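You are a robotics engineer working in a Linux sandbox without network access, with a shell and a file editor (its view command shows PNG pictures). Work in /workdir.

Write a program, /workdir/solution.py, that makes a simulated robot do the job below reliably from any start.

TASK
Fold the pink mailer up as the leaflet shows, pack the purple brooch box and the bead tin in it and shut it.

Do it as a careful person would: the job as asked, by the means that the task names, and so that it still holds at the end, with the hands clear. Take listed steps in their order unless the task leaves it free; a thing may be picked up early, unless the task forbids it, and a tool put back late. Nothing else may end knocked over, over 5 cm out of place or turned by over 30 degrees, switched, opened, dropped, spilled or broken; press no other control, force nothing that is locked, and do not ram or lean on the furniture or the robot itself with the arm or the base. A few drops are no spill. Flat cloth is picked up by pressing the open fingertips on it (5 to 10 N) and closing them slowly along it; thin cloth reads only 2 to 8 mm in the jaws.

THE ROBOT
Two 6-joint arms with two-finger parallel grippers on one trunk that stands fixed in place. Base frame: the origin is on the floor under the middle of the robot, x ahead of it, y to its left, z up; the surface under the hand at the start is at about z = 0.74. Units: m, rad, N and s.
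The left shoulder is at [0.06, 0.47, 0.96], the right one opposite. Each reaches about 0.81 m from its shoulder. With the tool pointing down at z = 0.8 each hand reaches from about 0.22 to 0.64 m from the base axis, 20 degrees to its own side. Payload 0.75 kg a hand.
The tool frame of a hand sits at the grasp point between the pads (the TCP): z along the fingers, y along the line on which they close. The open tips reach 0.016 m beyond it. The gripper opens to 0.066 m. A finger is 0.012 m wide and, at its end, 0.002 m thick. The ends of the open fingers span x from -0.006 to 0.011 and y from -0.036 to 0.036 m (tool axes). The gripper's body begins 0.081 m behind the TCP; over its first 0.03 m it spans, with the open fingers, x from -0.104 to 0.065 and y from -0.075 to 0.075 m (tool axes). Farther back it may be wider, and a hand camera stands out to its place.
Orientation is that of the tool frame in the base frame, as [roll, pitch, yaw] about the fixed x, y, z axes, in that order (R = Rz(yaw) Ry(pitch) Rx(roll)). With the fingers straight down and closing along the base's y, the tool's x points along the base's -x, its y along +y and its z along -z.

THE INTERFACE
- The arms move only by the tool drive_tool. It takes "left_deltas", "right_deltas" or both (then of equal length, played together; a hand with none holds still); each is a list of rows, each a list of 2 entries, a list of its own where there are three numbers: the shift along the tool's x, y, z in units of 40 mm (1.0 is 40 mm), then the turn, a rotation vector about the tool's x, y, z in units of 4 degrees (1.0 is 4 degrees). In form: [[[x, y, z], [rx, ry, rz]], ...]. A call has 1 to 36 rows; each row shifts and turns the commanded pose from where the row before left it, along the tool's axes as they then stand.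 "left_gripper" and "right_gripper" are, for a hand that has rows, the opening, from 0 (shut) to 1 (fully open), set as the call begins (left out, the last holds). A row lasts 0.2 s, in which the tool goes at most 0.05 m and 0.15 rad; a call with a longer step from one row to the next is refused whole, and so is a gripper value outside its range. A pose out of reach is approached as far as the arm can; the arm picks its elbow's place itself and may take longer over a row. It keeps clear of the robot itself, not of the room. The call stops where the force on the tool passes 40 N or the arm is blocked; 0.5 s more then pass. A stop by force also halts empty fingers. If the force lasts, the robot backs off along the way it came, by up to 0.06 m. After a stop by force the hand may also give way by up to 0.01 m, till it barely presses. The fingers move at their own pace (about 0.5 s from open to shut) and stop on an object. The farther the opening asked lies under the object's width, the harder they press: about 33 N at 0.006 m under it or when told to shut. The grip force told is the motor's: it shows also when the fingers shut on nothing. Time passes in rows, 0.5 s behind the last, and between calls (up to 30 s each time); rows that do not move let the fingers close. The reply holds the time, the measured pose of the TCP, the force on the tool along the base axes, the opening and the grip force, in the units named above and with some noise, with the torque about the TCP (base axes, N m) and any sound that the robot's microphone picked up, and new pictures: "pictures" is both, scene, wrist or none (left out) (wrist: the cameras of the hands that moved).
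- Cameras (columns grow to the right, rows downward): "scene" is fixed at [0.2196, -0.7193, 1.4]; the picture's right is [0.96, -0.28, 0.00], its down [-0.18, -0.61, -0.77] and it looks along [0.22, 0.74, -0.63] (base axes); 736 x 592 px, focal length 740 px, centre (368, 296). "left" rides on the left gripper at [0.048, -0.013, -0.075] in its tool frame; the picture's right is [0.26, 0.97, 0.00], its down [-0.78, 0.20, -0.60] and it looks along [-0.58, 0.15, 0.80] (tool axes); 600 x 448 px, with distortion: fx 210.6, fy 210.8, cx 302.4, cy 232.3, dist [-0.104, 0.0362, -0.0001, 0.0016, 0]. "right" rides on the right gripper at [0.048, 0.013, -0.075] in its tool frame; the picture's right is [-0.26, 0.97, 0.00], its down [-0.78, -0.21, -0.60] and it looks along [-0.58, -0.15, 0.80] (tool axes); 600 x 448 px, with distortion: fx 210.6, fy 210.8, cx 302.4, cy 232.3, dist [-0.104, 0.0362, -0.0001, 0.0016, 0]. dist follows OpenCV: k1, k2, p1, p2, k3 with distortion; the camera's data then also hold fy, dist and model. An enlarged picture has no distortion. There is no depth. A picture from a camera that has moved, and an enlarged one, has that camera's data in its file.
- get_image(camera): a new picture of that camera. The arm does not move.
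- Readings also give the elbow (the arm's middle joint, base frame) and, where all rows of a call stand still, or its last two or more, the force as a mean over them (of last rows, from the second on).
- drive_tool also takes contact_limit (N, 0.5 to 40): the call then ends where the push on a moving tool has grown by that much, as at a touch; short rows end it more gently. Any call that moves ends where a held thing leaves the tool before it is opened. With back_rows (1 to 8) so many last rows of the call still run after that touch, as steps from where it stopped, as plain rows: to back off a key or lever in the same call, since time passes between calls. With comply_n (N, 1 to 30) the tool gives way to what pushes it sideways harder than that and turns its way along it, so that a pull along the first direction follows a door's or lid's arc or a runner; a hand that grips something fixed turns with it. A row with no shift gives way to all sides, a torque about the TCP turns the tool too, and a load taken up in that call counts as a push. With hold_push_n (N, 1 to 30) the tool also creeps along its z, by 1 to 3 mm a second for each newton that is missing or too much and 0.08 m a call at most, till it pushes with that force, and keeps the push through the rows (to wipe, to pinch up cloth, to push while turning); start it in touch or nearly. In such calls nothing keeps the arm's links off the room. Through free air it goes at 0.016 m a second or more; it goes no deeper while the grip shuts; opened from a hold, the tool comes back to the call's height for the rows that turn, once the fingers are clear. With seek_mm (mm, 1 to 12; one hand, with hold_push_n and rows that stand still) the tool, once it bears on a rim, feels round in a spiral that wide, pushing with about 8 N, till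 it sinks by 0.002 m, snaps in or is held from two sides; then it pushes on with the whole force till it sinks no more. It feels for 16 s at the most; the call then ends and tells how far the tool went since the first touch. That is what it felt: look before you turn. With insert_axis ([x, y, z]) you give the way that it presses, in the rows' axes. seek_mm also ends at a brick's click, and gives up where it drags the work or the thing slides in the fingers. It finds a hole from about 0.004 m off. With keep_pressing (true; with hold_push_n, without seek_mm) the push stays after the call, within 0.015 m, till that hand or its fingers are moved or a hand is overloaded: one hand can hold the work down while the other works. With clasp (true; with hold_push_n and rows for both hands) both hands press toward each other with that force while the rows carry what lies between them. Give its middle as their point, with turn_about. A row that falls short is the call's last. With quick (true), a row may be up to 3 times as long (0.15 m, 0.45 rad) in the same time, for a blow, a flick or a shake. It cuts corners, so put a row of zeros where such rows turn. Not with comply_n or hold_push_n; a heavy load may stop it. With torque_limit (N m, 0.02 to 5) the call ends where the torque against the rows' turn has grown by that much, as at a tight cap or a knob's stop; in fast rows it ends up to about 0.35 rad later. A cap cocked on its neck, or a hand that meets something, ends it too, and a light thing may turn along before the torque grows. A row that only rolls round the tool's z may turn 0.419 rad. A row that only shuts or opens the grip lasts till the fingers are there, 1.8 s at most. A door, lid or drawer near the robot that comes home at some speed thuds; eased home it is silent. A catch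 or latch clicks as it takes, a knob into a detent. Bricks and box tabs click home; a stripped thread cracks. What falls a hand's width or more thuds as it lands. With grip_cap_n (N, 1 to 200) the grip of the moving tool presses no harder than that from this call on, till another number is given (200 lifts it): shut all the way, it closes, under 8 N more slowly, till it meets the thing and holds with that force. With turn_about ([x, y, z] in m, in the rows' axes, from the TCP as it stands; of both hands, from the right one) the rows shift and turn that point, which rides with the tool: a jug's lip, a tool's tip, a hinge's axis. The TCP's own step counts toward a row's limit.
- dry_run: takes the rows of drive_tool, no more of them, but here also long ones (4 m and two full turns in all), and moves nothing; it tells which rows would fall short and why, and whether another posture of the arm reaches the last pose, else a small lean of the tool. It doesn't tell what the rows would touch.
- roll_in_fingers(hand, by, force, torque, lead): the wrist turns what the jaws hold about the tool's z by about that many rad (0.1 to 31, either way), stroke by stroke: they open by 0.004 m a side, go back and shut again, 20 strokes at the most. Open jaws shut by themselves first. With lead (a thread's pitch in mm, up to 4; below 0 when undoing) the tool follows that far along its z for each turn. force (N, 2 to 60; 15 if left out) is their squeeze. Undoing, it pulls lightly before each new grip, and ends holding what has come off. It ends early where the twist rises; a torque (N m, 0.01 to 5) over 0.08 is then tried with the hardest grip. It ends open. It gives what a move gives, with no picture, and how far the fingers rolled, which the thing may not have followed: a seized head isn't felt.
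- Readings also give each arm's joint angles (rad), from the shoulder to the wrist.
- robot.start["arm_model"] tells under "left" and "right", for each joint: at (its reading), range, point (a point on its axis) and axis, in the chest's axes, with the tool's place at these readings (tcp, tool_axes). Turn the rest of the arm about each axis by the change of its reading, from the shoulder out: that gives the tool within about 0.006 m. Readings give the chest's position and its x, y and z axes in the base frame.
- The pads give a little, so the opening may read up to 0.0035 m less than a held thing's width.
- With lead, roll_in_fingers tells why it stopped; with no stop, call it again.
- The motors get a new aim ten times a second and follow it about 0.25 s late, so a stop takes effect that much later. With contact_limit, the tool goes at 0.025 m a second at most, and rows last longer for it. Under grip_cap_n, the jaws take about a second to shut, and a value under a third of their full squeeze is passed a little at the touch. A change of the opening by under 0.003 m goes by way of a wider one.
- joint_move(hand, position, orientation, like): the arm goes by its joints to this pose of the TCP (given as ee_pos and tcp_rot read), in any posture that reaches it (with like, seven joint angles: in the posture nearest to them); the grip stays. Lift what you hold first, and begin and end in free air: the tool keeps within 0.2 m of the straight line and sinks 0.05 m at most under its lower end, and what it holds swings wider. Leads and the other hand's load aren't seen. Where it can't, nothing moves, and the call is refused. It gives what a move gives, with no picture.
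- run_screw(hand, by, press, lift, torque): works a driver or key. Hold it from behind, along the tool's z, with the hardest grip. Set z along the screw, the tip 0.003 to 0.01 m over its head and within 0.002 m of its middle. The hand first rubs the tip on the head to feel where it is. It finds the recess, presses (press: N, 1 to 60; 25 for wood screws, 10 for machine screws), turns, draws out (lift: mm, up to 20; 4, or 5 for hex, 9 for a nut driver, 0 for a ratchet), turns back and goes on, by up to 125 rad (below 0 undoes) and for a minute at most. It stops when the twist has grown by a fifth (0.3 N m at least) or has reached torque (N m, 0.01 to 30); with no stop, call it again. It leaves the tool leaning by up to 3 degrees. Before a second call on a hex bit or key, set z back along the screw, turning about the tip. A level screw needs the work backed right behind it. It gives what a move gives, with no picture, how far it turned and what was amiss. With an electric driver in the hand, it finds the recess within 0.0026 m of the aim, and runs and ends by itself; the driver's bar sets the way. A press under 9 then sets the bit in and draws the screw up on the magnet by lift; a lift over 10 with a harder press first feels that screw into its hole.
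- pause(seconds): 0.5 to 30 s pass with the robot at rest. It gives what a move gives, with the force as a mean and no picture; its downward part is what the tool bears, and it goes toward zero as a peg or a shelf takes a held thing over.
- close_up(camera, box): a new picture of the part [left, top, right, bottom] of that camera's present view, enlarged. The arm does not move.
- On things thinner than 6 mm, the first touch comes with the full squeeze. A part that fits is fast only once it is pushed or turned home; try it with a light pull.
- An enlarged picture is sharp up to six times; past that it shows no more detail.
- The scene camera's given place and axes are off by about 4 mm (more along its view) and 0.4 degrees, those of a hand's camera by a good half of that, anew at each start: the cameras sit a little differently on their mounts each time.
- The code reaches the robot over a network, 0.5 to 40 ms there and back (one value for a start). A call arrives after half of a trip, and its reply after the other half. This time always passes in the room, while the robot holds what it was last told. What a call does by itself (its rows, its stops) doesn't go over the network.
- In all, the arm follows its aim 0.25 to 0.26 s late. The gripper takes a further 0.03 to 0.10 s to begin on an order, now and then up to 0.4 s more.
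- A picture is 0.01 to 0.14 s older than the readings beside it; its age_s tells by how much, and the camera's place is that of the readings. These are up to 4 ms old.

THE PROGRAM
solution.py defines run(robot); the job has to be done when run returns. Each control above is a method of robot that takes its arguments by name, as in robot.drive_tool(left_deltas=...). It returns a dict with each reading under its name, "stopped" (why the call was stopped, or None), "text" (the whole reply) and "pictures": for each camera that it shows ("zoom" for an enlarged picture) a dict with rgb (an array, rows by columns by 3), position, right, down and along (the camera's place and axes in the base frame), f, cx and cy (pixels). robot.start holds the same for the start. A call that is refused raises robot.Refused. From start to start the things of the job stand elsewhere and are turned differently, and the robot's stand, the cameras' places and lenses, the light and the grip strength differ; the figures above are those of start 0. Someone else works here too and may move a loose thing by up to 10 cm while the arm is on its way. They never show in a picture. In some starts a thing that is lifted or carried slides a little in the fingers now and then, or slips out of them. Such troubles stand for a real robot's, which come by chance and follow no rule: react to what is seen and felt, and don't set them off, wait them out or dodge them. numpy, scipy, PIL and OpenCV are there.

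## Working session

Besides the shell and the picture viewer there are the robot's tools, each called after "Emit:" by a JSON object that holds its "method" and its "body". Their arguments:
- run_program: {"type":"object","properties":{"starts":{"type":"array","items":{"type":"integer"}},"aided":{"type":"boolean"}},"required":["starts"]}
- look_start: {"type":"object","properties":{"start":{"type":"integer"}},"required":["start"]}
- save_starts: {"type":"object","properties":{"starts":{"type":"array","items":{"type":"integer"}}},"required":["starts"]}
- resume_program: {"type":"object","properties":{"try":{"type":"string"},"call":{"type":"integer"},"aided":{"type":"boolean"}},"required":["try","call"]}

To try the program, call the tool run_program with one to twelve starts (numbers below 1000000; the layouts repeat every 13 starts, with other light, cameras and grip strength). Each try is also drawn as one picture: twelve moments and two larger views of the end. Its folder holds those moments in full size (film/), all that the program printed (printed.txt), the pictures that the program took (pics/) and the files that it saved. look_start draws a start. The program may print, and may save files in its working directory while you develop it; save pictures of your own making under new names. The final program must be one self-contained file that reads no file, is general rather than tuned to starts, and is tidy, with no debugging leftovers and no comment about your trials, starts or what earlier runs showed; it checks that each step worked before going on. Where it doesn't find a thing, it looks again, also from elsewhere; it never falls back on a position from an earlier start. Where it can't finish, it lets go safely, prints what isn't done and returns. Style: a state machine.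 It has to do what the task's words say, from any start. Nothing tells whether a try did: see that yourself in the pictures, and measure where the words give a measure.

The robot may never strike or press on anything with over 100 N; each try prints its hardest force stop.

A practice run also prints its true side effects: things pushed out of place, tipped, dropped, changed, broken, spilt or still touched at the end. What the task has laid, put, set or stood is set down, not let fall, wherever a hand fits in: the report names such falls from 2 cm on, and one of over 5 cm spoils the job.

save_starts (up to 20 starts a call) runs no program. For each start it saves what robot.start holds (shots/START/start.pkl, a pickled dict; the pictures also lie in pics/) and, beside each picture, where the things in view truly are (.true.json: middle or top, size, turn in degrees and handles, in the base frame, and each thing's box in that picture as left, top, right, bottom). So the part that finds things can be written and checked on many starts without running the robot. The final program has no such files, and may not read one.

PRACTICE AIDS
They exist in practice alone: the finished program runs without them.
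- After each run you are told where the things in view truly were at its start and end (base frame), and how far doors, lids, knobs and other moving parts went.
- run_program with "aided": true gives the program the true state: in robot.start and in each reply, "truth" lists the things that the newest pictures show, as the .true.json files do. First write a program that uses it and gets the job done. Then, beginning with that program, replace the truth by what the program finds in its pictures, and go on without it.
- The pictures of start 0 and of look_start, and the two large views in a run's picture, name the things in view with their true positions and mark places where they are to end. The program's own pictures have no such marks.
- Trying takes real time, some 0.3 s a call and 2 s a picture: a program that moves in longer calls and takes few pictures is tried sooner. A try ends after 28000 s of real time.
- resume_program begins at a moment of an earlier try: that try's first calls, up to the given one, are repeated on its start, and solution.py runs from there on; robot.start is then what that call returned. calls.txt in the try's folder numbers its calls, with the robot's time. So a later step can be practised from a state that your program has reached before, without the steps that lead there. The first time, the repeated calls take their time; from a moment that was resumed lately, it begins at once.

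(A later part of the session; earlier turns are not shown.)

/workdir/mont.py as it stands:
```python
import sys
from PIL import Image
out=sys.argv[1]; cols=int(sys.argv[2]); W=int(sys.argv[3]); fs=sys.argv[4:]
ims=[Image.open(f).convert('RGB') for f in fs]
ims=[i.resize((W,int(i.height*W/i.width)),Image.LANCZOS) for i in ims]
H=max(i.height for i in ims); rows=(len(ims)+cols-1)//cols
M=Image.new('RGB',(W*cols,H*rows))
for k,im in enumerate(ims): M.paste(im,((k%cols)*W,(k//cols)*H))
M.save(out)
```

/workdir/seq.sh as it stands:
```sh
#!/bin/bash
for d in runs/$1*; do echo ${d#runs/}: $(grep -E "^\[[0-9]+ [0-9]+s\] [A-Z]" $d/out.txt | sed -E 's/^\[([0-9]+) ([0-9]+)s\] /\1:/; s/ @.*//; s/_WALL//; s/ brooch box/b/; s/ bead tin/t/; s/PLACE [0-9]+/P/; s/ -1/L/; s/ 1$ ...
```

```bash
cd /workdir; cat src/p3_sight.py; cat dev/dev.py
```

```text
# ---------------------------------------------------------------- pictures

TABLE_TOP = block((200, -480, TABLE), (580, 600, TABLE), 15)


def ramp(value, low, high):
    return np.clip((value - low) / (high - low), 0, 1)


def pose_told(picture):
    return place(1000 * np.array(picture["position"]), np.c_[picture["right"], picture["down"], picture["along"]])


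class Camera:
    """A camera's mount, on a hand or in the room, and how far it truly sits from there."""

    def __init__(self, name, start, hand=None):
        self.name, self.hand, self.error = name, hand, np.zeros(6)
        self.mount = pose_told(start["pictures"][name])
        if hand:
            self.mount = inverse(hand.pose_read(start)) @ self.mount


class View:
    """A picture, with a vote by colour for each pixel: 1 for a thing, -1 against it, 0 where it may be hidden."""

    def __init__(self, camera, picture):
        self.camera, hand = camera, camera.hand
        self.joints = hand and hand.invert(pose_told(picture) @ inverse(camera.mount), hand.joints)
        self.focus = np.array([picture["f"], picture.get("fy", picture["f"])])
        self.centre = np.array([picture["cx"], picture["cy"]]) - 0.5
        self.distortion = np.array(picture.get("dist", np.zeros(5)), float)
        rgb = cv2.GaussianBlur(picture["rgb"].astype(np.float32), (0, 0), 0.6)
        red, green, blue = np.log(rgb + 8).transpose(2, 0, 1)
        self.size, self.shade, self.rosiness = np.array(red.shape[::-1]), green, rgb @ np.float32([1, -2, 1])
        bright, hue, glare = rgb.max(2), red + blue - 2 * green, ramp(rgb[..., 1], 185, 230)
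        table = sample((green - blue) * (bright > 90) * (hue < 0.05), self.project(TABLE_TOP[None]))
        yellow = green - blue - (np.median(table[table > 0.07]) if np.sum(table > 0.07) > 20 else 0.22)
        purple = ramp(-yellow, 0.43, 0.53) * ramp(blue - red, -0.15, -0.05) * ramp(hue, 0.3, 0.5)
        pink, bleached = (ramp(hue + more * glare, 0.1, 0.2) * ramp(bright, 65, 95) * (1 - purple) for more in (0.07, 0.15))
        wood = ramp(yellow, -0.11, -0.06) * ramp(bright, 50, 70) * (1 - pink)
        pale = ramp(bright, 110, 140) * (1 - pink) * (1 - wood) * (1 - purple)
        purple *= ramp(bright, 35, 55)
        self.votes = {"mailer": bleached - wood - pale * (1 - glare), "brooch box": purple - wood - pink - pale,
                      "bead tin": pale - wood - pink - purple}

    def pose(self):
        carrier = self.camera.hand.pose(self.joints) if self.camera.hand else np.eye(4)
        return carrier @ self.camera.mount @ nudge(self.camera.error)

    def project(self, points):
        """Pixels of points in the base frame; what lies behind the camera comes out far off the picture."""
        local = apply(inverse(self.pose()), points)
        depth = np.maximum(local[..., 2], 0.3 * np.abs(local[..., :2]).max(-1) + 1)
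        x, y = local[..., 0] / depth, local[..., 1] / depth
        k1, k2, p1, p2, k3 = self.distortion
        square = x * x + y * y
        gain = 1 + square * (k1 + square * (k2 + square * k3)) + 2 * (p1 * y + p2 * x)
        return np.stack([x * gain + p2 * square, y * gain + p1 * square], -1) * self.focus + self.centre

    def rays(self, pixels):
        """The directions of pixels in the base frame, scaled to a depth of 1."""
        flat = cv2.undistortPoints(((pixels - self.centre) / self.focus)[:, None], np.eye(3), self.distortion)[:, 0]
        return np.c_[flat, np.ones(len(flat))] @ self.pose()[:3, :3].T

    def vote(self, thing, points):
        return sample(self.votes[thing], self.project(points))


def sample(image, pixels):
    return cv2.remap(image, pixels.astype(np.float32), None, cv2.INTER_LINEAR)


# ---------------------------------------------------------------- fitting the mailer to pictures

def stencil(outline):
    """A mask of a panel with a pixel to the millimetre, and the place of its first pixel."""
    corner = np.floor(np.min(outline, 0)) - 2
    mask = np.zeros(np.int32(np.max(outline, 0) - corner + 3)[::-1], np.uint8)
    return cv2.fillPoly(mask, [np.int32(16 * (outline - corner))], 1, shift=4) > 0, corner


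def rim(outline, spacing=6):
    """Points along a panel's edges, each with the edge's direction, anticlockwise."""
    outline = np.array(outline, np.float32)
    outline = outline if cv2.contourArea(outline, True) > 0 else outline[::-1]
    points = []
    for start, end in zip(outline, np.roll(outline, -1, 0)):
        count = int(np.linalg.norm(end - start) / spacing)
        points += [np.r_[start + (end - start) * (k + 0.5) / count, 0, unit(end - start), 0] for k in range(count)]
    return np.array(points)


STENCILS = {name: stencil(outline) for name, (_, _, _, outline) in PANELS.items()}
RIMS = {name: rim(outline) for name, (_, _, _, outline) in PANELS.items()}


def cast(eye, rays, name, pose):
    """The depth at which each ray meets a panel's near face, infinite where it misses."""
    mask, corner = STENCILS[name]
    eye, (along_u, along_v, along_z) = apply(inverse(pose), eye), np.float32(pose[:3, :3].T) @ rays
    depth = np.float32(CARD * (eye[2] > 0) - eye[2]) / (along_z + np.float32(1e-7))
    column = np.clip(depth * along_u + np.float32(eye[0] - corner[0] + 0.5), 0, mask.shape[1] - 1).astype(np.int32)
    line = np.clip(depth * along_v + np.float32(eye[1] - corner[1] + 0.5), 0, mask.shape[0] - 1).astype(np.int32)
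    return np.where(mask[line, column] & (depth > 0), depth, np.float32(np.inf))


def standing(frame, angles):
    return {name: frame @ pose for name, pose in folded(angles).items()}


class Outline:
    """The mailer's edges against what lies behind it, found in one view within `reach` pixels of where expected."""

    def __init__(self, view, poses, reach):
        eye = view.pose()[:3, 3]
        self.view = view
        self.points = {name: RIMS[name][:, :3] + Z * CARD * (apply(inverse(pose), eye)[2] > 0)
                       for name, pose in poses.items()}
        points = self.placed(poses)
        ways = np.vstack([RIMS[name][:, 3:] @ pose[:3, :3].T for name, pose in poses.items()])
        outward = np.vstack([np.cross(RIMS[name][:, 3:], Z) @ pose[:3, :3].T for name, pose in poses.items()])
        pixels = view.project(points)
        normals = (view.project(points + ways) - pixels)[:, ::-1] * (1, -1)
        spread = np.sum(normals * (view.project(points + outward) - pixels), 1) / (np.sum(normals ** 2, 1) + 1e-9)
        normals *= (np.sign(spread) / (np.linalg.norm(normals, axis=1) + 1e-9))[:, None]

        def covered(offset):
            rays = np.float32(view.rays(np.clip(pixels + offset * normals, 0, view.size)).T)
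            return np.any([cast(eye, rays, name, pose) < np.inf for name, pose in poses.items()], 0)

        free = ~covered(1.5) & ~covered(5) & covered(-3) & np.all((pixels > 4) & (pixels < view.size - 5), 1)
        steps = np.arange(-reach - 4, reach + 4.1, 0.5)
        lines = pixels[:, None] + steps[:, None] * normals[:, None]
        votes, each = sample(view.votes["mailer"], lines), np.arange(len(pixels))
        slope = -gaussian_filter1d(sample(view.rosiness, lines), 1.5, axis=1, order=1)
        best = 8 + np.argmax((slope * (np.roll(votes, 6, 1) > 0.3))[:, 8:-8], 1)
        before, peak, after = (slope[each, best + k] for k in (-1, 0, 1))
        offset = steps[best] + 0.25 * np.clip((before - after) / np.minimum(before - 2 * peak + after, -1e-9), -2, 2)
        self.found = free & (votes[each, best - 6] > 0.3) & (votes[each, best + 8] < -0.3)
        self.expected = np.sum(free & (np.abs(votes[:, [4, -5]]).min(1) > 0.3))
        self.edges, self.normals = (pixels + offset[:, None] * normals)[self.found], normals[self.found]

    def placed(self, poses):
        return np.vstack([apply(pose, self.points[name]) for name, pose in poses.items()])

    def misses(self, poses):
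        return np.sum((self.view.project(self.placed(poses)[self.found]) - self.edges) * self.normals, 1)


def fit_outlines(views, model, spreads, reaches):
    """Fits changes, each expected within its spread, so that the panels that model(changes) gives lie on the
    edges seen. Gives the changes and, by view, how many edge points agree and how many should."""
    changes, prior = np.zeros(len(spreads)), np.diag(np.power(spreads, -2.0))

    def misses(changes):
        poses = model(changes)
        return np.concatenate([outline.misses(poses) for outline in outlines])

    for reach in reaches:
        poses = model(changes)
        outlines = [Outline(view, poses, reach) for view in views]
        now, step = misses(changes), 0 * changes
        slopes = np.transpose([(misses(changes + small) - now) / 0.05 for small in 0.05 * np.eye(len(changes))])
        for scale in np.geomspace(reach, max(0.7, reach / 6), 8):
            weighted = slopes.T / (4 * scale ** 2 + 4 * (now + slopes @ step) ** 2)
            step = -np.linalg.solve(weighted @ slopes + prior, weighted @ now + prior @ changes)
        changes = changes + step
    poses = model(changes)
    return changes, np.array([(np.sum(np.abs(outline.misses(poses)) < 2), outline.expected) for outline in outlines]).T


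def moved(frame, change):
    return frame @ place((change[0], change[1], 0), turn(Z, change[2]))


def search_place(views, frame, angles, distance, swing, step=10):
    """The place near `frame` at which most of the mailer's panels would be seen pink."""
    points = np.vstack([apply(pose, FILLING[name]) for name, pose in folded(angles).items()])[::9]
    shifts = block((-distance, -distance, 0), (distance, distance, 0), step)
    best, most = frame, -np.inf
    for yaw in block([-swing], [swing], step / 2.5)[:, 0]:
        trials = apply(frame, shifts[:, None] + points @ turn(Z, yaw).T)
        scores = sum(view.vote("mailer", trials).sum(1) for view in views)
        if scores.max() > most:
            best, most = moved(frame, (*shifts[scores.argmax(), :2], yaw)), scores.max()
    return best


def calibrate(cameras, views, frame):
    """Fits the arms' joint offsets, the cameras' mounts and the blank's place to views of the flat blank."""
    hands = [camera.hand for camera in cameras if camera.hand]

    def model(changes):
        for camera, error in zip(cameras, changes[3:21].reshape(3, 6)):
            camera.error = error
        for hand, errors in zip(hands, changes[21:].reshape(2, 9)):
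            hand.offsets, hand.shift = np.radians(errors[:6]), errors[6:]
        return standing(moved(frame, changes), {})

    spreads = [[20, 20, 5]] + [[2.5] * 3 + [0.25] * 3 if camera.hand else [4, 4, 6, 0.4, 0.4, 0.4] for camera in cameras]
    spreads += [[0.6, 0.6, 1, 3, 3, 3, 6, 6, 2]] * 2
    changes, (agreeing, expected) = fit_outlines(views, model, np.concatenate(spreads), (30, 22, 15, 10, 6, 4, 3))
    return moved(frame, changes), agreeing / (expected + 5)


class Judge:
    """Scores shapes of the mailer: they should cover the pink pixels, and each panel should be of one shade."""

    def __init__(self, views, frame):
        self.bundles, self.depths = [], {}
        for view in views:
            eye = view.pose()[:3, 3]
            middle = apply(frame, (0, 40, 70)) - eye
            pixels = block((1, 1), view.size - 2, max(3.5, 3.5 * view.focus[0] / np.linalg.norm(middle)))
            rays = view.rays(pixels)
            votes, shades = (np.nan_to_num(image[tuple(np.int32(pixels + 0.5).T[::-1])])
                             for image in (view.votes["mailer"], view.shade))
            near = np.linalg.norm(np.cross(rays, middle), axis=1) < 270 * np.linalg.norm(rays, axis=1)
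            keep = near & (np.abs(votes) > 0.3)
            self.bundles.append((eye, np.float32(rays[keep].T.copy()), votes[keep], shades[keep]))

    def layers(self, name, pose):
        if name not in self.depths or not np.array_equal(self.depths[name][0], pose):
            self.depths[name] = pose, [cast(eye, rays, name, pose) for eye, rays, _, _ in self.bundles]
        return self.depths[name][1]

    def score(self, poses):
        total = 0
        for depths, (_, _, votes, shades) in zip(zip(*[self.layers(*item) for item in poses.items()]), self.bundles):
            depths = np.array(depths)
            covered = depths.min(0) < np.inf
            pink = covered & (votes > 0)
            labels, shades = depths[:, pink].argmin(0), shades[pink]
            means = np.bincount(labels, shades) / (np.bincount(labels) + 1e-9)
            total += votes[covered].sum() - np.minimum(((shades - means[labels]) / 0.45) ** 2, 0.8).sum()
        return total


def flap(side, outer, roll):
    """The angles of a side flap's three creases, `roll` being the sum of the upper two."""
    top = np.interp(roll, (0, 80, 180), (0, 45, 82))
    return {("outer", side): outer, ("top", side): top, ("inner", side): roll - top}


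def shapes(part):
    """The angles that are tried for a crease, or for all of a side flap."""
    if part[0] == "outer":
        return [flap(part[1], outer, roll) for outer in range(0, 91, 15) for roll in range(0, 181, 20)]
    low, high = {"back": (0, 105), "front": (0, 110), "lid": (-25, 95)}.get(part, (-20, 110))
    low = -60 if "ear" in part[0] else low
    return [{part: angle} for angle in range(low, high + 1, 5 if part in ("back", "lid") else 10)]


def fit_mailer(views, frame, angles, parts):
    """Improves a guess at the mailer's place and shape, of which `parts` may be far off.
    Gives place, angles and the share of the edges that agree."""
    judge = Judge(views, frame)

    def model(changes):
        return standing(moved(frame, changes), {name: angles[name] + by for name, by in zip(CREASES, changes[3:])})

    for reaches in (16, 10), (6, 3, 3):
        for part in parts:
            trials = [angles] + [{**angles, **shape} for shape in shapes(part)]
            scores = [judge.score(standing(frame, trial)) for trial in trials]
            angles = trials[np.argmax(scores)] if max(scores) > scores[0] + 20 else angles
        spreads = [8, 8, 3] + [8 if name in parts or ("outer", name[1]) in parts else 2 for name in CREASES]
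        changes, (agreeing, expected) = fit_outlines(views, model, spreads, reaches)
        frame, angles = moved(frame, changes), {name: angles[name] + by for name, by in zip(CREASES, changes[3:])}
    return frame, angles, agreeing.sum() / (expected.sum() + 10)


# ---------------------------------------------------------------- finding the things to pack

THINGS = {"brooch box": (54, 75, (2, 18)), "bead tin": (46, 62, (17,))}    # width, length, heights of its colour


def search_thing(views, thing, low, high, step, level=0):
    """The pose, with its length along y, at which a thing's top fits the votes best, and how well, up to 1."""
    width, length, heights = THINGS[thing]
    x, y = np.meshgrid(*[np.arange(a - 50, b + 50, step) for a, b in zip(low, high)], indexing="ij")
    votes = np.array([np.min([view.vote(thing, np.dstack([x, y, 0 * x + TABLE + level + z])) for z in heights], 0)
                      for view in views])
    votes = np.float32(votes.sum(0) / np.maximum(1, np.abs(votes).sum(0)))
    margin = int(50 / step)
    patch, best, most = step * np.dstack(np.mgrid[-margin:margin + 1, -margin:margin + 1]), None, -np.inf
    for yaw in np.arange(0, 180, 2 * step):
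        beyond = np.max(np.abs(patch @ turn(Z, yaw)[:2, :2]) - (width / 2, length / 2), 2)
        bands = [np.float32(ramp(way * beyond, 0, step) * (np.abs(beyond) < 9)) for way in (-1, 1)]
        inside, around = [cv2.matchTemplate(votes, band / band.sum(), cv2.TM_CCORR) for band in bands]
        scores = (inside - around) / 4 + np.minimum(inside, -around) / 2
        if scores.max() > most:
            index, most = tuple(np.add(np.unravel_index(scores.argmax(), scores.shape), margin)), scores.max()
            best = place((x[index], y[index], TABLE + level), turn(Z, yaw))
    return best, most
from lib import *
import os,traceback,copy
State._missing_=classmethod(lambda c,v:c.LOOK)
def short(n): return ''.join(w[0] for w in n.split()[2:])
KEY={'bw':'back','fw':'front','l':'lid','tf':'tuck'}
for s,c in((-1,'l'),(1,'r')):
    for k,n in(('lw','wing'),('be','back ear'),('fe','front ear'),('ow','outer'),('wt','top'),('iw','inner')): KEY[c+k]=(n,s)
RK={v:k for k,v in KEY.items()}
def out(o):
    with open('out.txt','a') as g: g.write(o.replace('. ',' ').replace('.]',']').replace('   ',' ').replace('  ',' ').replace('[ ','[')+'\n')
import builtins
_print=builtins.print
def _both(*a,**k): _print(*a,**k); out('!! '+' '.join(map(str,a))[:200])
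class Count:
    def __init__(s,robot,n): s.r=robot; s.n=n; s.start=robot.start; s.Refused=getattr(robot,'Refused',Exception); s.T={}; s.clock=robot.start.get('clock',0); s.shots=[]; s.keep=False
    def __getattr__(s,k):
        def f(**kw):
            s.n+=1; r=getattr(s.r,k)(**kw)
            if 'clock' in r:
                s.clock=r['clock']; s.keep=s.keep and sys._getframe(2).f_code.co_name=='play' and 'views_from' in [sys._getframe(i).f_code.co_name for i in range(3,7)]
                if not s.keep: s.T={}; s.shots=[]
                with open('log.txt','a') as g: g.write(f"{s.n} {r['clock']:.0f}s "+' | '.join(f"{h[0]} p{(np.array(r[h+'_ee_pos'])*1000-(0,0,740)).round().astype(int)} F{np.array(r[h+'_contact_force']).round().astype(int)} q{np.degrees(np.array(r[h+'_joint angles'])[JOINTS]).round().astype(int)} w{r[h+'_width']*1000:.1f}" for h in('left','right')).replace('  ',' ').replace('  ',' ')+'\n')
            if r.get('pictures'):
                s.keep='views_from' in [sys._getframe(i).f_code.co_name for i in range(1,4)]
                s.T.update({t['name']:t for t in r.get('truth',[])})
                for c,p in r['pictures'].items(): s.shots.append((kw.get('camera',c),{**p,'rgb':cv2.imencode('.webp',p['rgb'],[cv2.IMWRITE_WEBP_QUALITY,101])[1]}))
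            if r.get('stopped'): out(f'[{s.n}] STOPPED '+r['stopped'][:90])
            for l in r['text'].split('\n'):
                if k in('drive_tool','pause') and not any(w in l for w in('stopped in','clock','_ee_pos','tcp_rot','force','torque:','width','joint','elbow','chest','truth','stops so far')) and l.strip(): out(f'   [{s.n}]>> '+l[:160])
            return r
        return f
_play=Arms.play
def play(s,tracks,**kw):
    _play(s,tracks,**kw); f=sys._getframe(1); names=[]
    while f and len(names)<4: names.append(f.f_code.co_name); f=f.f_back
    with open('joints.pkl','ab') as g:
        for side in tracks:
            h=s.hands[side]; pickle.dump(dict(n=s.robot.n,side=side,names=names,want=h.joints,aim=h.invert(h.aim,h.joints),read=h.joints_read(s.reading),drift=h.drift,push=h.push,track=np.array(tracks[side]),stay=kw.get('stay',0),w=s.width(side)),g)
Arms.play=play
def true_angles(T,frame):
    A={short(n):t['now'] for n,t in T.items() if 'now' in t}
    v=frame[:3,1]; ax={short(k):np.array(t['axis']) for k,t in T.items() if 'axis' in t}
    def via(keys,sg):
        for k in keys:
            if k in ax:
                a=ax[k]*(-1 if k[0]=='r' else 1)*sg
                return np.degrees(np.arctan2(a[2],a@v*sg))
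    for k,keys,sg in(('bw',('lbe','rbe'),1),('fw',('lfe','rfe'),-1)):
        if k not in A and via(keys,sg) is not None: A[k]=via(keys,sg)
    if 'l' not in A and 'bw' in A and via(('llw','rlw'),1) is not None: A['l']=wrap(via(('llw','rlw'),1)-A['bw'])
    return A
def tpose(t): return on_table(t['centre'][0]*1000,t['centre'][1]*1000,t['yaw'])
class Dev(Machine):
    notecams=None; D=np.eye(4); stop=None; notes=True
    def head(s,tag): return f'[{s.arms.robot.n} {s.arms.robot.clock:.0f}s] {tag}'
    def note(s,tag,what=None):
        rb=s.arms.robot; o=s.head(tag); n0=rb.n
        if what is None and s.notes:
            ims=[]
            for c in s.notecams or ('scene','right' if s.arms.hands[LEFT].push[2]<-12 else 'left'):
                im=rb.get_image(camera=c)['pictures'][c]['rgb'][...,::-1].copy(); cv2.putText(im,f'{rb.n} {tag}',(5,22),0,0.7,(0,255,255),2); ims.append(cv2.resize(im,(600,448)))
            cv2.imwrite(f's{n0:03d}.jpg',np.hstack(ims))
            m=rb.T.get('pink mailer')
            if m: o+=f" dM{np.round(coordinates(inverse(s.arms.frame)@s.D@tpose(m)))}"+(f" tilt{m['tilt']}" if m.get('tilt') else '')
            o+=''.join(f' {k}={v:.0f}' for k,v in sorted(true_angles(rb.T,s.arms.frame).items()) if abs(v-s.base.get(KEY[k],0))>(12 if k[-1]=='e' else 3))
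        if what is None:
            for side in SIDES:
                p=s.tip(side); w=apply(s.arms.wanted(side),TIP)
                if p[2]<150 or np.linalg.norm(p-w)>3: o+=f' |{NAME[side][0]} {p.round(0)} e{(p-w).round(1)} w{s.arms.width(side):.0f}'
        elif tag.startswith('survey'):
            m=rb.T.get('pink mailer')
            if m: s.D=s.arms.frame@inverse(tpose(m)); o=s.head('survey')+f" minshare {min(eval(tag[7:]))} D{np.subtract(coordinates(s.arms.frame),coordinates(tpose(m)))}"
            o+=' '.join(f' {np.degrees(h.offsets)}{h.shift}' for h in s.arms.hands.values())
        elif tag.startswith('hover'):
            t=rb.T.get('purple brooch box' if 'brooch' in tag else 'bead tin'); o+=f' {np.round(coordinates(what))}'
            if t: x,y,a=np.subtract(coordinates(inverse(s.D)@what),coordinates(tpose(t))); o+=f' err{np.array([x,y,wrap(a+90,180)])}'
            pickle.dump(dict(shots=rb.shots,T=rb.T,cams=(s.scene,*s.cameras.values()),D=s.D),open(f'hover{rb.n:03d}.pkl','wb'))
        out('  '+o)
    def fitted(s,frame,angles,shares):
        rb=s.arms.robot; A=true_angles(rb.T,frame); m=rb.T.get('pink mailer')
        pickle.dump(dict(shots=rb.shots,T=rb.T,A=A,cams=(s.scene,*s.cameras.values()),D=s.D,frame=s.arms.frame,angles=s.angles,fit=(frame,angles)),open(f'look{rb.n:03d}.pkl','wb'))
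        o=s.head('look')+f' {np.round(coordinates(frame))} q'+'/'.join(f'{100*q:.0f}' for q in shares)
        if m: o+=f" err{np.array(coordinates(inverse(frame)@s.D@tpose(m)))}"+(f" tilt{m['tilt']}" if m.get('tilt') else '')
        for n,v in angles.items():
            k=RK[n]; wrong=k in A and abs(A[k]-v)>(10 if k[-1] in 'e' or k[1:] in('wt','iw') else 5)
            if wrong or abs(v-s.base.get(n,0))>(12 if k[-1]=='e' else 4): o+=f' {k}={v:.0f}'+(f'({A[k]:.0f}!)' if wrong else '')
        s.base=dict(angles); out('  '+o)
    def entered(s,step):
        a=s.arms; rb=a.robot
        if step[0] is State.LOOK and s.left is not None:
            s.left-=1
        if step[0] is not State.LOOK:
            keep=a.reading,s.views; s.n=rb.n; a.robot=a.reading=None; w=s.whole_scene=copy.copy(s.whole_scene); w.votes=w.shade=w.rosiness=None; s.views=[]
            pickle.dump(({k:v for k,v in s.__dict__.items() if k not in('stop','left')},step),open(f'st{s.n:03d}.pkl','wb')); a.robot=rb; a.reading,s.views=keep
            out(s.head(' '.join([step[0].name,*map(str,step[1:])]))+time.strftime(' @%M:%S'))
            if time.time()>END or s.tries[step]>=3 or s.stop and s.stop(step) or s.left is not None and s.left<=0: raise KeyboardInterrupt
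def go(robot,path=None,stop=None,steps=None,cls=Dev,first=None,minutes=30):
    global END; END=time.time()+60*minutes
    builtins.print=_both
    if isinstance(path,list):
        cands=path; path=None
        for c in cands:
            run,n=c.split(':'); d=f'/workdir/runs/{run}'
            t=[float(l.split()[1]) for l in open(d+'/calls.txt') if l.split()[0]==n][0]
            if abs(t-robot.start['clock'])<0.15: path=f'{d}/st{int(n):03d}.pkl'
        assert path or robot.start['clock']==0
    if path:
        j=cls.__new__(cls); j.__dict__,step=pickle.load(open(path,'rb')); j.arms.robot=Count(robot,j.n); j.arms.reading=robot.start; step=first or step; j.arms.__dict__.setdefault('aligned',True); j.arms.__dict__.setdefault('clicks',0); j.__dict__.setdefault('placings',0)
    else: j=cls(Count(robot,0)); step=(State.SURVEY,); j.base={}
    j.stop=stop; j.left=steps
    try: j.run(step); out(j.head('DONE'))
    except KeyboardInterrupt: out('halted')
    except Trouble as t: print('GIVE UP',t); j.release()
    except Exception: out(traceback.format_exc())
```

```bash
cd /workdir; ./seq.sh 076; cat dev/tt.py; cd dev; python tt.py 077 | tail -45
```

```text
076_start0: 0:SURVEY 40:CLEARb 56:CLEARt 72:P 90:BACK 125:P 143:BACK 200:FRONT 241:FRONT 282:EARSL 308:P 326:EARSL 345:EARSR 371:FLAPL 401:FLAPL 431:SIDEL 475:FLAPR 505:FLAPR 535:FLAPR 565:FLAPR halted
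076_start1: 0:SURVEY 40:CLEARt 56:P 74:BACK 131:FRONT 172:FRONT 213:FRONT 254:P 272:FRONT halted
076_start10: 0:SURVEY 40:CLEARt 56:P 74:BACK 131:FRONT 172:FRONT 213:P 231:FRONT 272:EARSL 298:EARSR 324:FLAPL 354:SIDEL 388:P 406:SIDEL 459:P 477:SIDEL 519:FLAPR 549:SIDER 590:P 603:WINGS 618:WINGL 640:WINGR 662:TUCK 683:PACKb 702:PACKt 721:SHUT 759:DONE [759 1253s] DONE
076_start11: 0:SURVEY 40:CLEARb 56:CLEARt 72:BACK 129:FRONT 170:EARSL 196:EARSR 222:FLAPL 252:SIDEL 296:P 309:FLAPR 339:SIDER 391:P 404:SIDER 449:P 462:WINGS 477:WINGL 499:WINGR 521:TUCK 542:PACKb 561:PACKt 580:SHUT 618:PACKb 649:PACKb 680:PACKb halted
076_start3: 0:SURVEY 40:CLEARb 56:CLEARt 72:P 90:BACK 147:FRONT 188:FRONT 229:EARSL 255:P 273:EARSL 292:EARSR 318:FLAPL 348:SIDEL 400:P 418:SIDEL 463:FLAPR 493:SIDER 534:P 547:WINGS 562:WINGL 584:WINGR 606:TUCK 627:PACKb 646:PACKt 665:SHUT 703:DONE [703 1166s] DONE
076_start4: 0:SURVEY 40:CLEARb 57:CLEARb 73:CLEARt 89:P 107:BACK 164:FRONT 205:EARSL 231:P 249:EARSL 268:EARSR 294:FLAPL 324:SIDEL 376:P 394:SIDEL 441:FLAPR 471:FLAPR 501:FLAPR 531:FLAPR halted
076_start6: 0:SURVEY 40:CLEARt 56:P 74:BACK 131:FRONT 172:FRONT 213:EARSL 239:EARSR 265:FLAPL 295:SIDEL 339:FLAPR 369:SIDER 410:P 423:WINGS 438:WINGL 460:WINGR 482:TUCK 503:PACKb 523:PACKt 542:SHUT 580:DONE [580 979s] DONE
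076_start8: 0:SURVEY 40:CLEARb 56:CLEARt 72:P 90:BACK 125:P 143:BACK 178:BACK 213:BACK halted
import glob,sys,collections
T=collections.defaultdict(dict)
ds=sorted(glob.glob(f'/workdir/runs/{sys.argv[1]}*'))
for d in ds:
    for l in open(d+'/out.txt'):
        w=l.split()
        if w and w[0]=='T': T[w[2],w[1]][d]='   STOP     ' if w[3]=='STOP' else f'{float(w[4]):4.1f}/{float(w[8]):5.1f}{"*" if float(w[8])<-6 else " "} '
print(' '*8,*[f'{d[-7:]:12}' for d in ds])
for k in sorted(T): print(f'{k[0]} {k[1]:6}',*[T[k].get(d,' '*12) for d in ds])
         _start0      _start1      start10      _start4      _start6      _start8     
F cur    -3.2/ -0.1    3.8/-18.0*  -2.1/ -0.3   -2.9/ -0.2   -4.2/ -0.1   -6.7/ -0.1  
F hi     -4.1/  0.2   -10.1/ -0.3    0.2/ -0.4   -2.7/ -0.4   -1.1/  0.3   -7.0/ -0.1  
F low    -3.7/  0.4    1.4/-16.9*   0.4/  0.1   -4.3/ -0.4   -1.5/ -0.5   -7.2/ -0.1  
F lowd   -2.0/  0.1   -3.0/  0.2   -1.6/ -0.0   -6.6/  0.4   -2.4/  0.3   -4.7/  0.0  
F old    -2.4/  0.3   -10.8/ -0.7   -2.4/  0.1   -8.0/ -0.2   -3.3/ -0.2   -4.4/ -0.1  
F skew   -1.2/  0.2   -4.6/ -8.8*   3.2/  0.1    0.7/ -0.9    1.0/ -0.1   -3.8/ -0.9  
F slow   -3.5/  0.1    5.7/-10.3*   0.6/  0.1   -2.0/ -1.2   -0.9/ -0.7   -6.6/  0.0  
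F t25       STOP      -0.1/ -7.8*     STOP         STOP      -4.2/ -0.1   -5.1/  0.1  
F t36       STOP      -14.5/ -4.8      STOP         STOP         STOP         STOP     
F t6     -0.8/  0.0    2.4/ -1.4    1.2/ -0.1   -3.4/ -0.2   -3.4/ -5.7   -4.8/  0.0  
F unl    -2.5/  0.1   -6.6/  0.1   -2.3/  0.1   -2.1/ -0.1   -4.9/ -0.1   -5.0/  0.3  
L cur    -12.5/ -9.4*  -0.3/ -4.1   -3.8/ -1.7   -8.6/ -0.4   -15.8/ -3.1   -1.1/  0.1  
L hi     -26.8/ -0.3   -4.8/ -0.4   -5.5/-10.9*  -5.2/ -1.4   -8.8/-10.6*  -5.6/ -3.4  
L low    -10.8/ -4.3   -1.1/ -0.0   -5.6/ -5.1   -2.0/  0.1   -11.6/ -0.2   -4.3/ -0.2  
L lowd   -17.4/  1.9   -2.0/  0.0   -2.2/  0.1   -4.3/  0.1   -3.5/ -0.2   -0.6/  0.1  
L old    -26.5/  2.7   -2.5/ -0.1   -3.4/ -0.5   -2.8/ -0.7   -6.0/ -0.4   -1.2/ -0.7  
L skew   -1.2/ -7.2*   1.2/ -0.2    2.4/ -7.3*  -4.0/ -3.5   -1.2/ -0.1   -2.4/  0.0  
L slow   -11.9/ -8.8*   2.7/ -7.3*  -5.8/ -0.7   -3.4/  0.1   -6.5/ -0.7   -4.0/  0.1  
L t25    -10.8/ -7.1*  -2.4/ -0.3   -8.8/ -7.5*  -2.2/ -0.2   -15.1/  0.4   -5.4/ -1.2  
L t36    -16.9/  0.6   -5.4/ -4.4   -16.7/  1.3   -1.4/-13.2*  -8.5/ -1.5   -10.1/ -1.2  
L t6     -5.1/-18.1*   0.0/ -4.0   -8.0/-12.4*  -2.2/ -0.2   -5.1/ -0.5   -1.0/  0.3  
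L unl    -24.4/  3.3   -1.9/ -0.1   -20.2/  2.1   -3.8/ -0.2   -4.5/ -0.8   -10.0/  0.4  
R cur    -1.3/ -0.9   -2.1/ -0.3   -10.5/ -0.4   -1.0/ -4.5   -1.7/ -0.9   -2.1/ -0.3  
R hi     -20.4/ -0.9   -4.6/-21.2*  -5.0/ -2.5   -7.4/ -3.3   -1.9/ -1.2   -4.0/ -2.2  
R low     4.0/ -0.9   -11.5/ -0.0   -9.8/ -0.7   -6.0/ -0.2   -2.5/ -2.9   -0.1/ -2.7  
R lowd    1.0/ -0.5   -16.0/  0.7   -3.9/ -0.0   -3.8/ -7.9*  -4.0/ -0.4   -9.1/  0.2  
R old    -0.5/ -0.5   -3.7/ -0.4   -8.0/ -0.7   -6.2/ -0.5   -3.3/ -0.4   -2.6/ -0.4  
R skew   -0.6/ -0.5   -12.6/ -8.0*  -9.2/ -0.4   -1.8/ -2.3   -0.2/ -2.4    0.2/ -6.2* 
R slow   -0.5/ -0.9   -9.6/-10.4*  -7.9/ -0.1   -1.7/ -2.5   -2.7/ -0.7   -1.4/ -5.7  
R t25    -0.9/ -1.4   -15.7/ -1.6   -8.2/ -0.9   -5.2/ -0.2   -0.8/ -0.1   -2.8/ -1.8  
R t36    -0.3/ -1.1   -15.4/  0.2   -9.5/ -1.4   -7.5/ -1.7   -6.5/ -2.8   -5.1/ -6.8* 
R t6      2.6/ -1.8   -2.7/ -0.4   -8.0/ -0.5   -2.2/ -4.5    1.9/ -7.1*  -1.7/ -6.4* 
R unl    -0.7/ -0.3   -23.3/  2.1   -8.5/ -0.3   -6.1/ -0.1   -1.5/  0.0   -8.1/  0.0  
```

```bash
cd /workdir; grep -E "^T|look" runs/077_start0/out.txt | cut -c1-150; grep -E "^T|look" runs/077_start1/out.txt | cut -c1-150 | head -16; cat o.sh
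```

```text
 [40 63s] look [330 58 -123] q95 err[-0.4 0.2 -0 ]
 [56 89s] look [330 58 -123] q95 err[-0.5 0.2 -0 ]
 [72 115s] look [330 58 -123] q95 err[-0.5 0.2 -0 ]
 [89 150s] look [389 3 -96] q96 err[-1.3 0.7 -0.4]
 [106 181s] look [392 1 -97] q96 err[-0.8 1 0.1] rwt=1
 [123 212s] look [394 0 -97] q95 err[-1.4 1.1 0.2]
T hi R r0 -20.4 z0 4.9 dr -0.9 dz 10.1
T low R r0 4.0 z0 -0.5 dr -0.9 dz 7.2
T t6 R r0 2.6 z0 -1.5 dr -1.8 dz 9.0
T old R r0 -0.5 z0 0.3 dr -0.5 dz 7.4
T slow R r0 -0.5 z0 -0.0 dr -0.9 dz 8.4
T cur R r0 -1.3 z0 -1.2 dr -0.9 dz 9.2
T lowd R r0 1.0 z0 0.0 dr -0.5 dz 7.7
T skew R r0 -0.6 z0 -1.2 dr -0.5 dz 8.8
T unl R r0 -0.7 z0 0.9 dr -0.3 dz 8.4
T t36 R r0 -0.3 z0 1.4 dr -1.1 dz 8.0
T t25 R r0 -0.9 z0 0.2 dr -1.4 dz 8.6
 [204 311s] look [391 7 -93] q96 err[-0.5 0.7 0.2]
T skew L r0 -1.2 z0 0.1 dr -7.2 dz 7.9
T hi L r0 -26.8 z0 2.0 dr -0.3 dz 9.7
T old L r0 -26.5 z0 1.6 dr 2.7 dz 9.3
T slow L r0 -11.9 z0 0.2 dr -8.8 dz 10.0
T t6 L r0 -5.1 z0 0.3 dr -18.1 dz 9.2
T cur L r0 -12.5 z0 0.1 dr -9.4 dz 11.3
T t25 L r0 -10.8 z0 0.5 dr -7.1 dz 9.0
T unl L r0 -24.4 z0 2.1 dr 3.3 dz 7.3
T low L r0 -10.8 z0 0.3 dr -4.3 dz 8.9
T lowd L r0 -17.4 z0 1.5 dr 1.9 dz 7.8
T t36 L r0 -16.9 z0 0.4 dr 0.6 dz 7.4
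 [285 410s] look [390 -32 -92] q87 err[-0.5 0.6 0.4] llw=101
T t6 F r0 -0.8 z0 0.5 dr 0.0 dz 0.4
T t25 F STOP
T old F r0 -2.4 z0 0.5 dr 0.3 dz 0.8
T lowd F r0 -2.0 z0 0.7 dr 0.1 dz 1.2
T unl F r0 -2.5 z0 0.5 dr 0.1 dz 0.4
T t36 F STOP
T slow F r0 -3.5 z0 0.8 dr 0.1 dz 0.5
T low F r0 -3.7 z0 0.4 dr 0.4 dz 1.5
T skew F r0 -1.2 z0 0.5 dr 0.2 dz 0.3
T cur F r0 -3.2 z0 0.4 dr -0.1 dz 0.3
T hi F r0 -4.1 z0 0.6 dr 0.2 dz 0.7
 [383 530s] look [393 -33 -93] q95 err[-0.1 0.8 -0.1] llw=-1
 [40 63s] look [313 83 -72] q96 err[-0.1 0.1 0 ]
 [56 89s] look [313 83 -72] q97 err[-0 0 0]
 [73 125s] look [378 6 -79] q21/96 err[0.8 -0.8 -0.4]
 [90 160s] look [408 -3 -87] q98 err[0.6 -0.2 -0.7]
T cur R r0 -2.1 z0 0.3 dr -0.3 dz 6.6
T t6 R r0 -2.7 z0 -0.1 dr -0.4 dz 6.1
T old R r0 -3.7 z0 0.1 dr -0.4 dz 4.3
T hi R r0 -4.6 z0 0.3 dr -21.2 dz 11.6
T t25 R r0 -15.7 z0 0.7 dr -1.6 dz 9.3
T low R r0 -11.5 z0 0.9 dr -0.0 dz 8.8
T unl R r0 -23.3 z0 4.8 dr 2.1 dz 6.6
T skew R r0 -12.6 z0 0.2 dr -8.0 dz 12.3
T slow R r0 -9.6 z0 0.2 dr -10.4 dz 11.4
T lowd R r0 -16.0 z0 2.9 dr 0.7 dz 8.4
T t36 R r0 -15.4 z0 2.9 dr 0.2 dz 7.6
 [171 260s] look [408 34 -86] q32/97 err[1 -0.1 -0 ]
#!/bin/bash
# o.sh RUN [from-call] [width] [to-call]
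for d in $(ls -d runs/$1 2>/dev/null || ls -d runs/$1*); do echo "== $d"; grep -v "STOPPED.*left the tool" $d/out.txt | awk -v n=${2:-0} -v m=${4:-9999} '{if (match($0,/\[[0-9]+/)) c=substr($0,RSTART+1,RLENGTH-1)+0; if (c>=n && c<=m) print}' | cut -c1-${3:-200}; done
```

```bash
cd /workdir; ./o.sh 076_start0 270 220 346; ./o.sh 076_start3 225 220 320; ./o.sh 076_start4 200 220 295;  ./o.sh 076_start6 210 220 265
```

```text
== runs/076_start0
 [270 432s] top dM[-2 6 -3] fw=147 lfe=-32 rfe=-32 riw=0 rwt=-0 |l [36 9 43] e[-0.1 1.5 -0.2] w66 |r [87 13 5] e[1 -0.8 -0.5] w0
 [282 448s] look [425 5 -97] q93 err[-1 0.4 -0 ] fw=87 lfe=-15 rfe=-14
[282 448s] EARS -1 @26:59
 [289 469s] top dM[-1 0 -0] lbe=141 liw=0 lwt=-0 |l [-62 32 14] e[2.2 -1 -1.2] w0 |r [22 -20 3] e[2.1 -0.3 -0.1] w0
 [296 488s] top dM[17 24 -14] fw=97 lbe=81 lfe=22 liw=0 lwt=1 rwt=-0 |l [-94 -11 10] e[-30.3 20.9 -5.5] w0 |r [34 -3 3] e[14.3 16.6 -0.3] w0
 [308 508s] look [441 -15 -111] q92 err[-0.5 0.8 0.4] llw=-15(0!) lbe=83 lfe=6 lwt=1 liw=0
[308 508s] PLACE 418 @28:03
 [317 530s] slid dM[-2 9 -2] llw=0 riw=0 |l [-196 -15 2] e[0.8 -3.8 -0.3] w0 |r [193 9 2] e[-0.2 2.9 -0.1] w0
 [326 541s] look [426 1 -92] q92 err[-0.8 1.2 0.2] llw=1
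[326 541s] EARS -1 @28:43
 [333 563s] top dM[4 7 -4] fw=77 lfe=150 rwt=-0 |l [-64 -28 15] e[0.3 3.4 0.2] w0 |r [26 -17 3] e[5.6 3.3 -0.1] w0
 [345 583s] look [429 -6 -96] q95 err[-0.8 0.8 0.5] fw=77 lfe=87
[345 583s] EARS 1 @29:32
== runs/076_start3
 [229 359s] look [437 -2 -93] q93 err[-1.6 0.5 -0.1] fw=86 lfe=-12 rfe=-14
[229 359s] EARS -1 @25:00
 [236 380s] top dM[-2 1 -0] bw=84 lbe=141 |l [-66 32 13] e[-1.5 -2.1 -2.3] w0 |r [20 -18 5] e[0.2 1.5 -0.3] w0
 [243 398s] top dM[18 24 -15] fw=96 lbe=82 lfe=22 rwt=-0 |l [-94 -14 9] e[-30 17.7 -6.3] w0 |r [35 -1 5] e[14.6 18.7 -0.4] w0
 [255 418s] look [452 -22 -108] q93 err[-1.6 0.5 0 ] lbe=93 lfe=28(7!)
[255 418s] PLACE 418 @25:59
 [264 440s] slid dM[-4 15 -1] lfe=7 riw=0 rwt=-0 |l [-200 -17 0] e[-2.3 -5.2 -0.2] w0 |r [191 8 3] e[-0.8 4.7 -0.3] w0
 [273 451s] look [432 3 -92] q92 err[-1.3 0.8 0.3] lfe=6
[273 451s] EARS -1 @26:42
 [280 473s] top dM[-0 1 -1] fw=81 lfe=139 rwt=-0 |l [-66 -32 14] e[-2.3 -0.2 -0.7] w0 |r [21 -18 5] e[0.7 2.1 -0.4] w0
 [292 493s] look [430 -2 -92] q94 err[-0.8 1 -0.4] fw=81 lfe=79
[292 493s] EARS 1 @27:23
 [299 514s] top dM[-1 1 -0] bw=82 rbe=146 riw=0 rwt=-0 |l [-22 -24 1] e[-2.4 -3.8 -0 ] w0 |r [63 35 15] e[-1 0.4 -0.3] w0
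 [306 532s] top dM[-1 1 -0] rbe=85 rfe=140 riw=0 rwt=-0 |l [-22 -24 1] e[-2.3 -3.7 -0 ] w0 |r [65 -29 15] e[0.9 4.3 -0.4] w0
 [318 552s] look [428 0 -92] q93 err[-0.9 0.1 -0.3] rbe=83 rfe=83
[318 552s] FLAP -1 @28:27
== runs/076_start4
 [205 332s] look [420 0 -96] q97 err[0 1 0.3] fw=87 lfe=-13 rfe=-14
[205 332s] EARS -1 @24:36
 [212 354s] top dM[0 1 0] bw=84 lbe=141 liw=0 |l [-63 31 15] e[1.1 -2.2 -0.4] w0 |r [23 -20 4] e[3.4 0.4 -0.4] w0
 [219 372s] top dM[18 22 -15] fw=96 lbe=81 lfe=22 liw=0 lwt=1 |l [-95 -12 11] e[-30.5 19.7 -3.7] w0 |r [36 -4 3] e[15.7 16.4 -0.6] w0
 [231 392s] look [435 -20 -111] q94 err[-0.5 0.3 0.3] lbe=82 lfe=14
[231 392s] PLACE 418 @25:39
 [240 414s] slid dM[-2 -11 -2] riw=0 |l [-197 -16 3] e[0.3 -5.4 0.1] w0 |r [195 12 3] e[2.7 5.7 -0.6] w0
 [249 425s] look [406 1 -93] q96 err[-0.6 0.7 0.4]
[249 425s] EARS -1 @26:12
 [256 447s] top dM[3 5 -3] fw=79 lfe=148 rwt=-0 |l [-64 -30 17] e[0.4 1.8 2 ] w0 |r [25 -16 4] e[5.3 3.5 -0.3] w0
 [268 467s] look [408 -4 -96] q96 err[-0.4 0.7 0.2] fw=78 lfe=87
[268 467s] EARS 1 @27:00
 [275 488s] top dM[-0 1 0] bw=82 rbe=144 riw=0 rwt=-0 |l [-19 -23 4] e[1.3 -2.9 -0.3] w0 |r [66 36 16] e[1.4 1.9 1 ] w0
 [282 507s] top dM[-1 1 0] fw=83 rbe=83 rfe=137 riw=0 rwt=-0 |l [-19 -23 4] e[1.1 -3.2 -0.3] w0 |r [66 -30 16] e[1.7 4.5 0.6] w0
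 [294 526s] look [404 1 -96] q95 err[-0.2 0.6 0.4] fw=82 rbe=82 rfe=79
[294 526s] FLAP -1 @28:07
== runs/076_start6
 [213 339s] look [433 -12 -88] q95 err[0.8 -1.1 -0.4] fw=91 lfe=-29 rfe=-29
[213 339s] EARS -1 @24:40
 [220 362s] top dM[1 -1 -0] bw=84 lbe=142 liw=-0 lwt=0 |l [-65 32 13] e[-0.6 -1.2 -2.2] w0 |r [21 -22 4] e[0.6 -2 -0.2] w0
 [227 381s] top dM[2 -1 -0] fw=87 lbe=82 lfe=136 liw=-0 lwt=0 |l [-67 -27 15] e[-3 3.8 -0.4] w0 |r [21 -22 4] e[0.7 -2.1 -0.2] w0
 [239 401s] look [431 -15 -88] q94 err[0.9 -0.9 -0.4] lbe=83 lfe=77
[239 401s] EARS 1 @25:42
 [246 423s] top dM[1 -1 -0] rbe=140 |l [-21 -20 4] e[-0.7 0.1 -0.3] w0 |r [66 31 14] e[1.6 -2.1 -0.8] w0
 [253 442s] top dM[1 -1 -0] lwt=0 rbe=81 rfe=141 |l [-21 -20 4] e[-0.9 -0.1 -0.1] w0 |r [67 -32 14] e[2.9 0 -1.2] w0
 [265 462s] look [428 -10 -88] q91 err[1 -0.8 -0.3] rbe=81 rfe=80
[265 462s] FLAP -1 @26:48
```

```bash
cd /workdir; ls runs/076_start3/ | head -80 | tr '\n' ' '; ls runs/076_start3/film | head; python mont.py v/o.jpg 3 600 runs/076_start3/s235.jpg runs/076_start3/s242.jpg runs/076_start3/s279.jpg 2>&1; sed -n '230,250p' runs/076_start3/log.txt | cut -c1-200
```

```text
calls.txt film film.png hover042.pkl hover058.pkl hover629.pkl hover648.pkl joints.pkl log.txt look040.pkl look056.pkl look072.pkl look090.pkl look147.pkl look188.pkl look229.pkl look255.pkl look273.pkl look292.pkl look318.pkl look348.pkl look400.pkl look418.pkl look463.pkl look493.pkl look534.pkl look547.pkl look562.pkl look584.pkl look606.pkl look627.pkl look646.pkl look665.pkl look703.pkl out.txt pics printed.txt s081.jpg s110.jpg s119.jpg s122.jpg s125.jpg s133.jpg s162.jpg s164.jpg s166.jpg s168.jpg s176.jpg s203.jpg s205.jpg s207.jpg s209.jpg s217.jpg s236.jpg s243.jpg s264.jpg s280.jpg s299.jpg s306.jpg s329.jpg s334.jpg s336.jpg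 s355.jpg s359.jpg s361.jpg s363.jpg s365.jpg s368.jpg s387.jpg s409.jpg s426.jpg s430.jpg s432.jpg s434.jpg s436.jpg s439.jpg s450.jpg s474.jpg s479.jpg s481.jpg 00_0s.png
01_185s.png
02_327s.png
03_575s.png
04_729s.png
05_798s.png
06_846s.png
07_945s.png
08_1132s.png
09_1139s.png
Traceback (most recent call last):
  File "/workdir/mont.py", line 4, in <module>
    ims=[Image.open(f).convert('RGB') for f in fs]
         ~~~~~~~~~~^^^
FileNotFoundError: [Errno 2] No such file or directory: 'runs/076_start3/s235.jpg'
329 575s l p[423 206 71] F[10 -6 -5] q[32 30 96 10 52 17] w65.8 | r p[411 -23 22] F[ 9 12 17] q[ 51 48 74 5 42 -120] w0.0
331 577s l p[412 222 88] F[ 9 -2 -6] q[ 16 25 120 78 46 -54] w65.8 | r p[411 -23 22] F[ 9 10 17] q[ 51 48 74 5 42 -120] w0.0
332 578s l p[411 211 50] F[-6 3 4] q[ 17 32 120 87 45 -64] w65.8 | r p[411 -23 22] F[ 7 10 17] q[ 51 48 75 5 42 -120] w0.0
333 579s l p[411 212 42] F[-7 4 10] q[ 17 34 119 88 45 -66] w65.1 | r p[411 -24 22] F[ 8 11 16] q[ 51 48 75 5 42 -120] w0.0
334 581s l p[411 185 44] F[-5 3 5] q[ 21 34 117 90 44 -64] w66.1 | r p[411 -24 22] F[ 7 9 17] q[ 51 48 75 5 42 -120] w0.0
336 585s l p[405 85 142] F[-7 6 2] q[ 36 24 106 70 36 -25] w66.1 | r p[411 -24 22] F[ 0 -1 17] q[ 51 48 75 4 42 -120] w0.0
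338 589s l p[405 84 142] F[-6 6 2] q[ 36 24 106 69 36 -25] w66.1 | r p[410 -24 22] F[ 2 -1 18] q[ 51 48 74 4 42 -120] w0.0
339 591s l p[411 212 154] F[10 -4 -5] q[ 18 16 118 67 48 -37] w65.6 | r p[410 -24 22] F[ 0 0 19] q[ 51 48 74 4 43 -120] w0.0
340 592s l p[411 212 154] F[ 8 -4 -6] q[ 18 15 118 67 48 -37] w65.6 | r p[412 -22 28] F[ 0 1 -7] q[ 51 47 74 5 43 -120] w0.0
341 594s l p[410 213 154] F[ 7 -3 -5] q[ 18 15 118 67 48 -37] w65.6 | r p[399 -23 114] F[ 1 1 -7] q[ 52 38 75 4 52 -118] w0.0
342 598s l p[431 205 195] F[-10 6 -2] q[ 28 19 91 20 67 -78] w65.6 | r p[ 425 -189 205] F[11 5 -2] q[ 28 14 98 27 58 -74] w65.5
345 602s l p[327 157 218] F[ 3 -6 -2] q[ 62 2 114 -36 49 58] w65.6 | r p[ 305 -136 215] F[ 5 10 0] q[ 65 2 113 -32 48 66] w65.5
349 610s l p[327 158 218] F[ 2 -5 -2] q[ 62 2 114 -36 49 58] w65.6 | r p[397 -25 107] F[ -9 -12 1] q[ 52 38 76 4 51 -118] w0.0
350 611s l p[327 158 218] F[ 3 -4 -3] q[ 62 2 114 -36 49 58] w65.6 | r p[411 -26 31] F[-8 -9 4] q[ 51 47 75 5 43 -120] w0.0
351 612s l p[327 158 218] F[ 3 -4 -2] q[ 62 2 114 -36 49 58] w65.6 | r p[411 -25 22] F[2 3 8] q[ 51 48 75 5 42 -120] w0.0
352 614s l p[326 158 218] F[ 3 -4 -2] q[ 62 2 114 -36 49 58] w65.6 | r p[411 -25 22] F[11 14 18] q[ 51 48 75 5 42 -120] w0.0
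353 617s l p[411 238 63] F[-7 2 4] q[ 12 30 121 84 50 -65] w65.6 | r p[410 -26 22] F[ 6 8 18] q[ 51 48 75 5 42 -120] w0.0
354 621s l p[404 82 79] F[ 0 2 -6] q[ 35 34 108 90 37 -48] w65.5 | r p[410 -26 22] F[ 6 4 15] q[ 51 48 75 4 42 -119] w0.0
355 622s l p[405 88 79] F[0 2 2] q[ 35 32 107 83 34 -41] w33.2 | r p[410 -26 22] F[ 2 -1 16] q[ 51 48 75 4 42 -119] w0.0
357 623s l p[405 88 79] F[-1 3 3] q[ 36 32 107 82 34 -41] w33.0 | r p[409 -26 62] F[ 0 -1 -7] q[ 51 43 76 5 46 -119] w0.0
358 625s l p[405 88 79] F[-1 4 3] q[ 36 32 107 82 34 -41] w32.9 | r p[413 54 123] F[-11 -11 1] q[ 52 41 74 28 31 -136] w0.0
```

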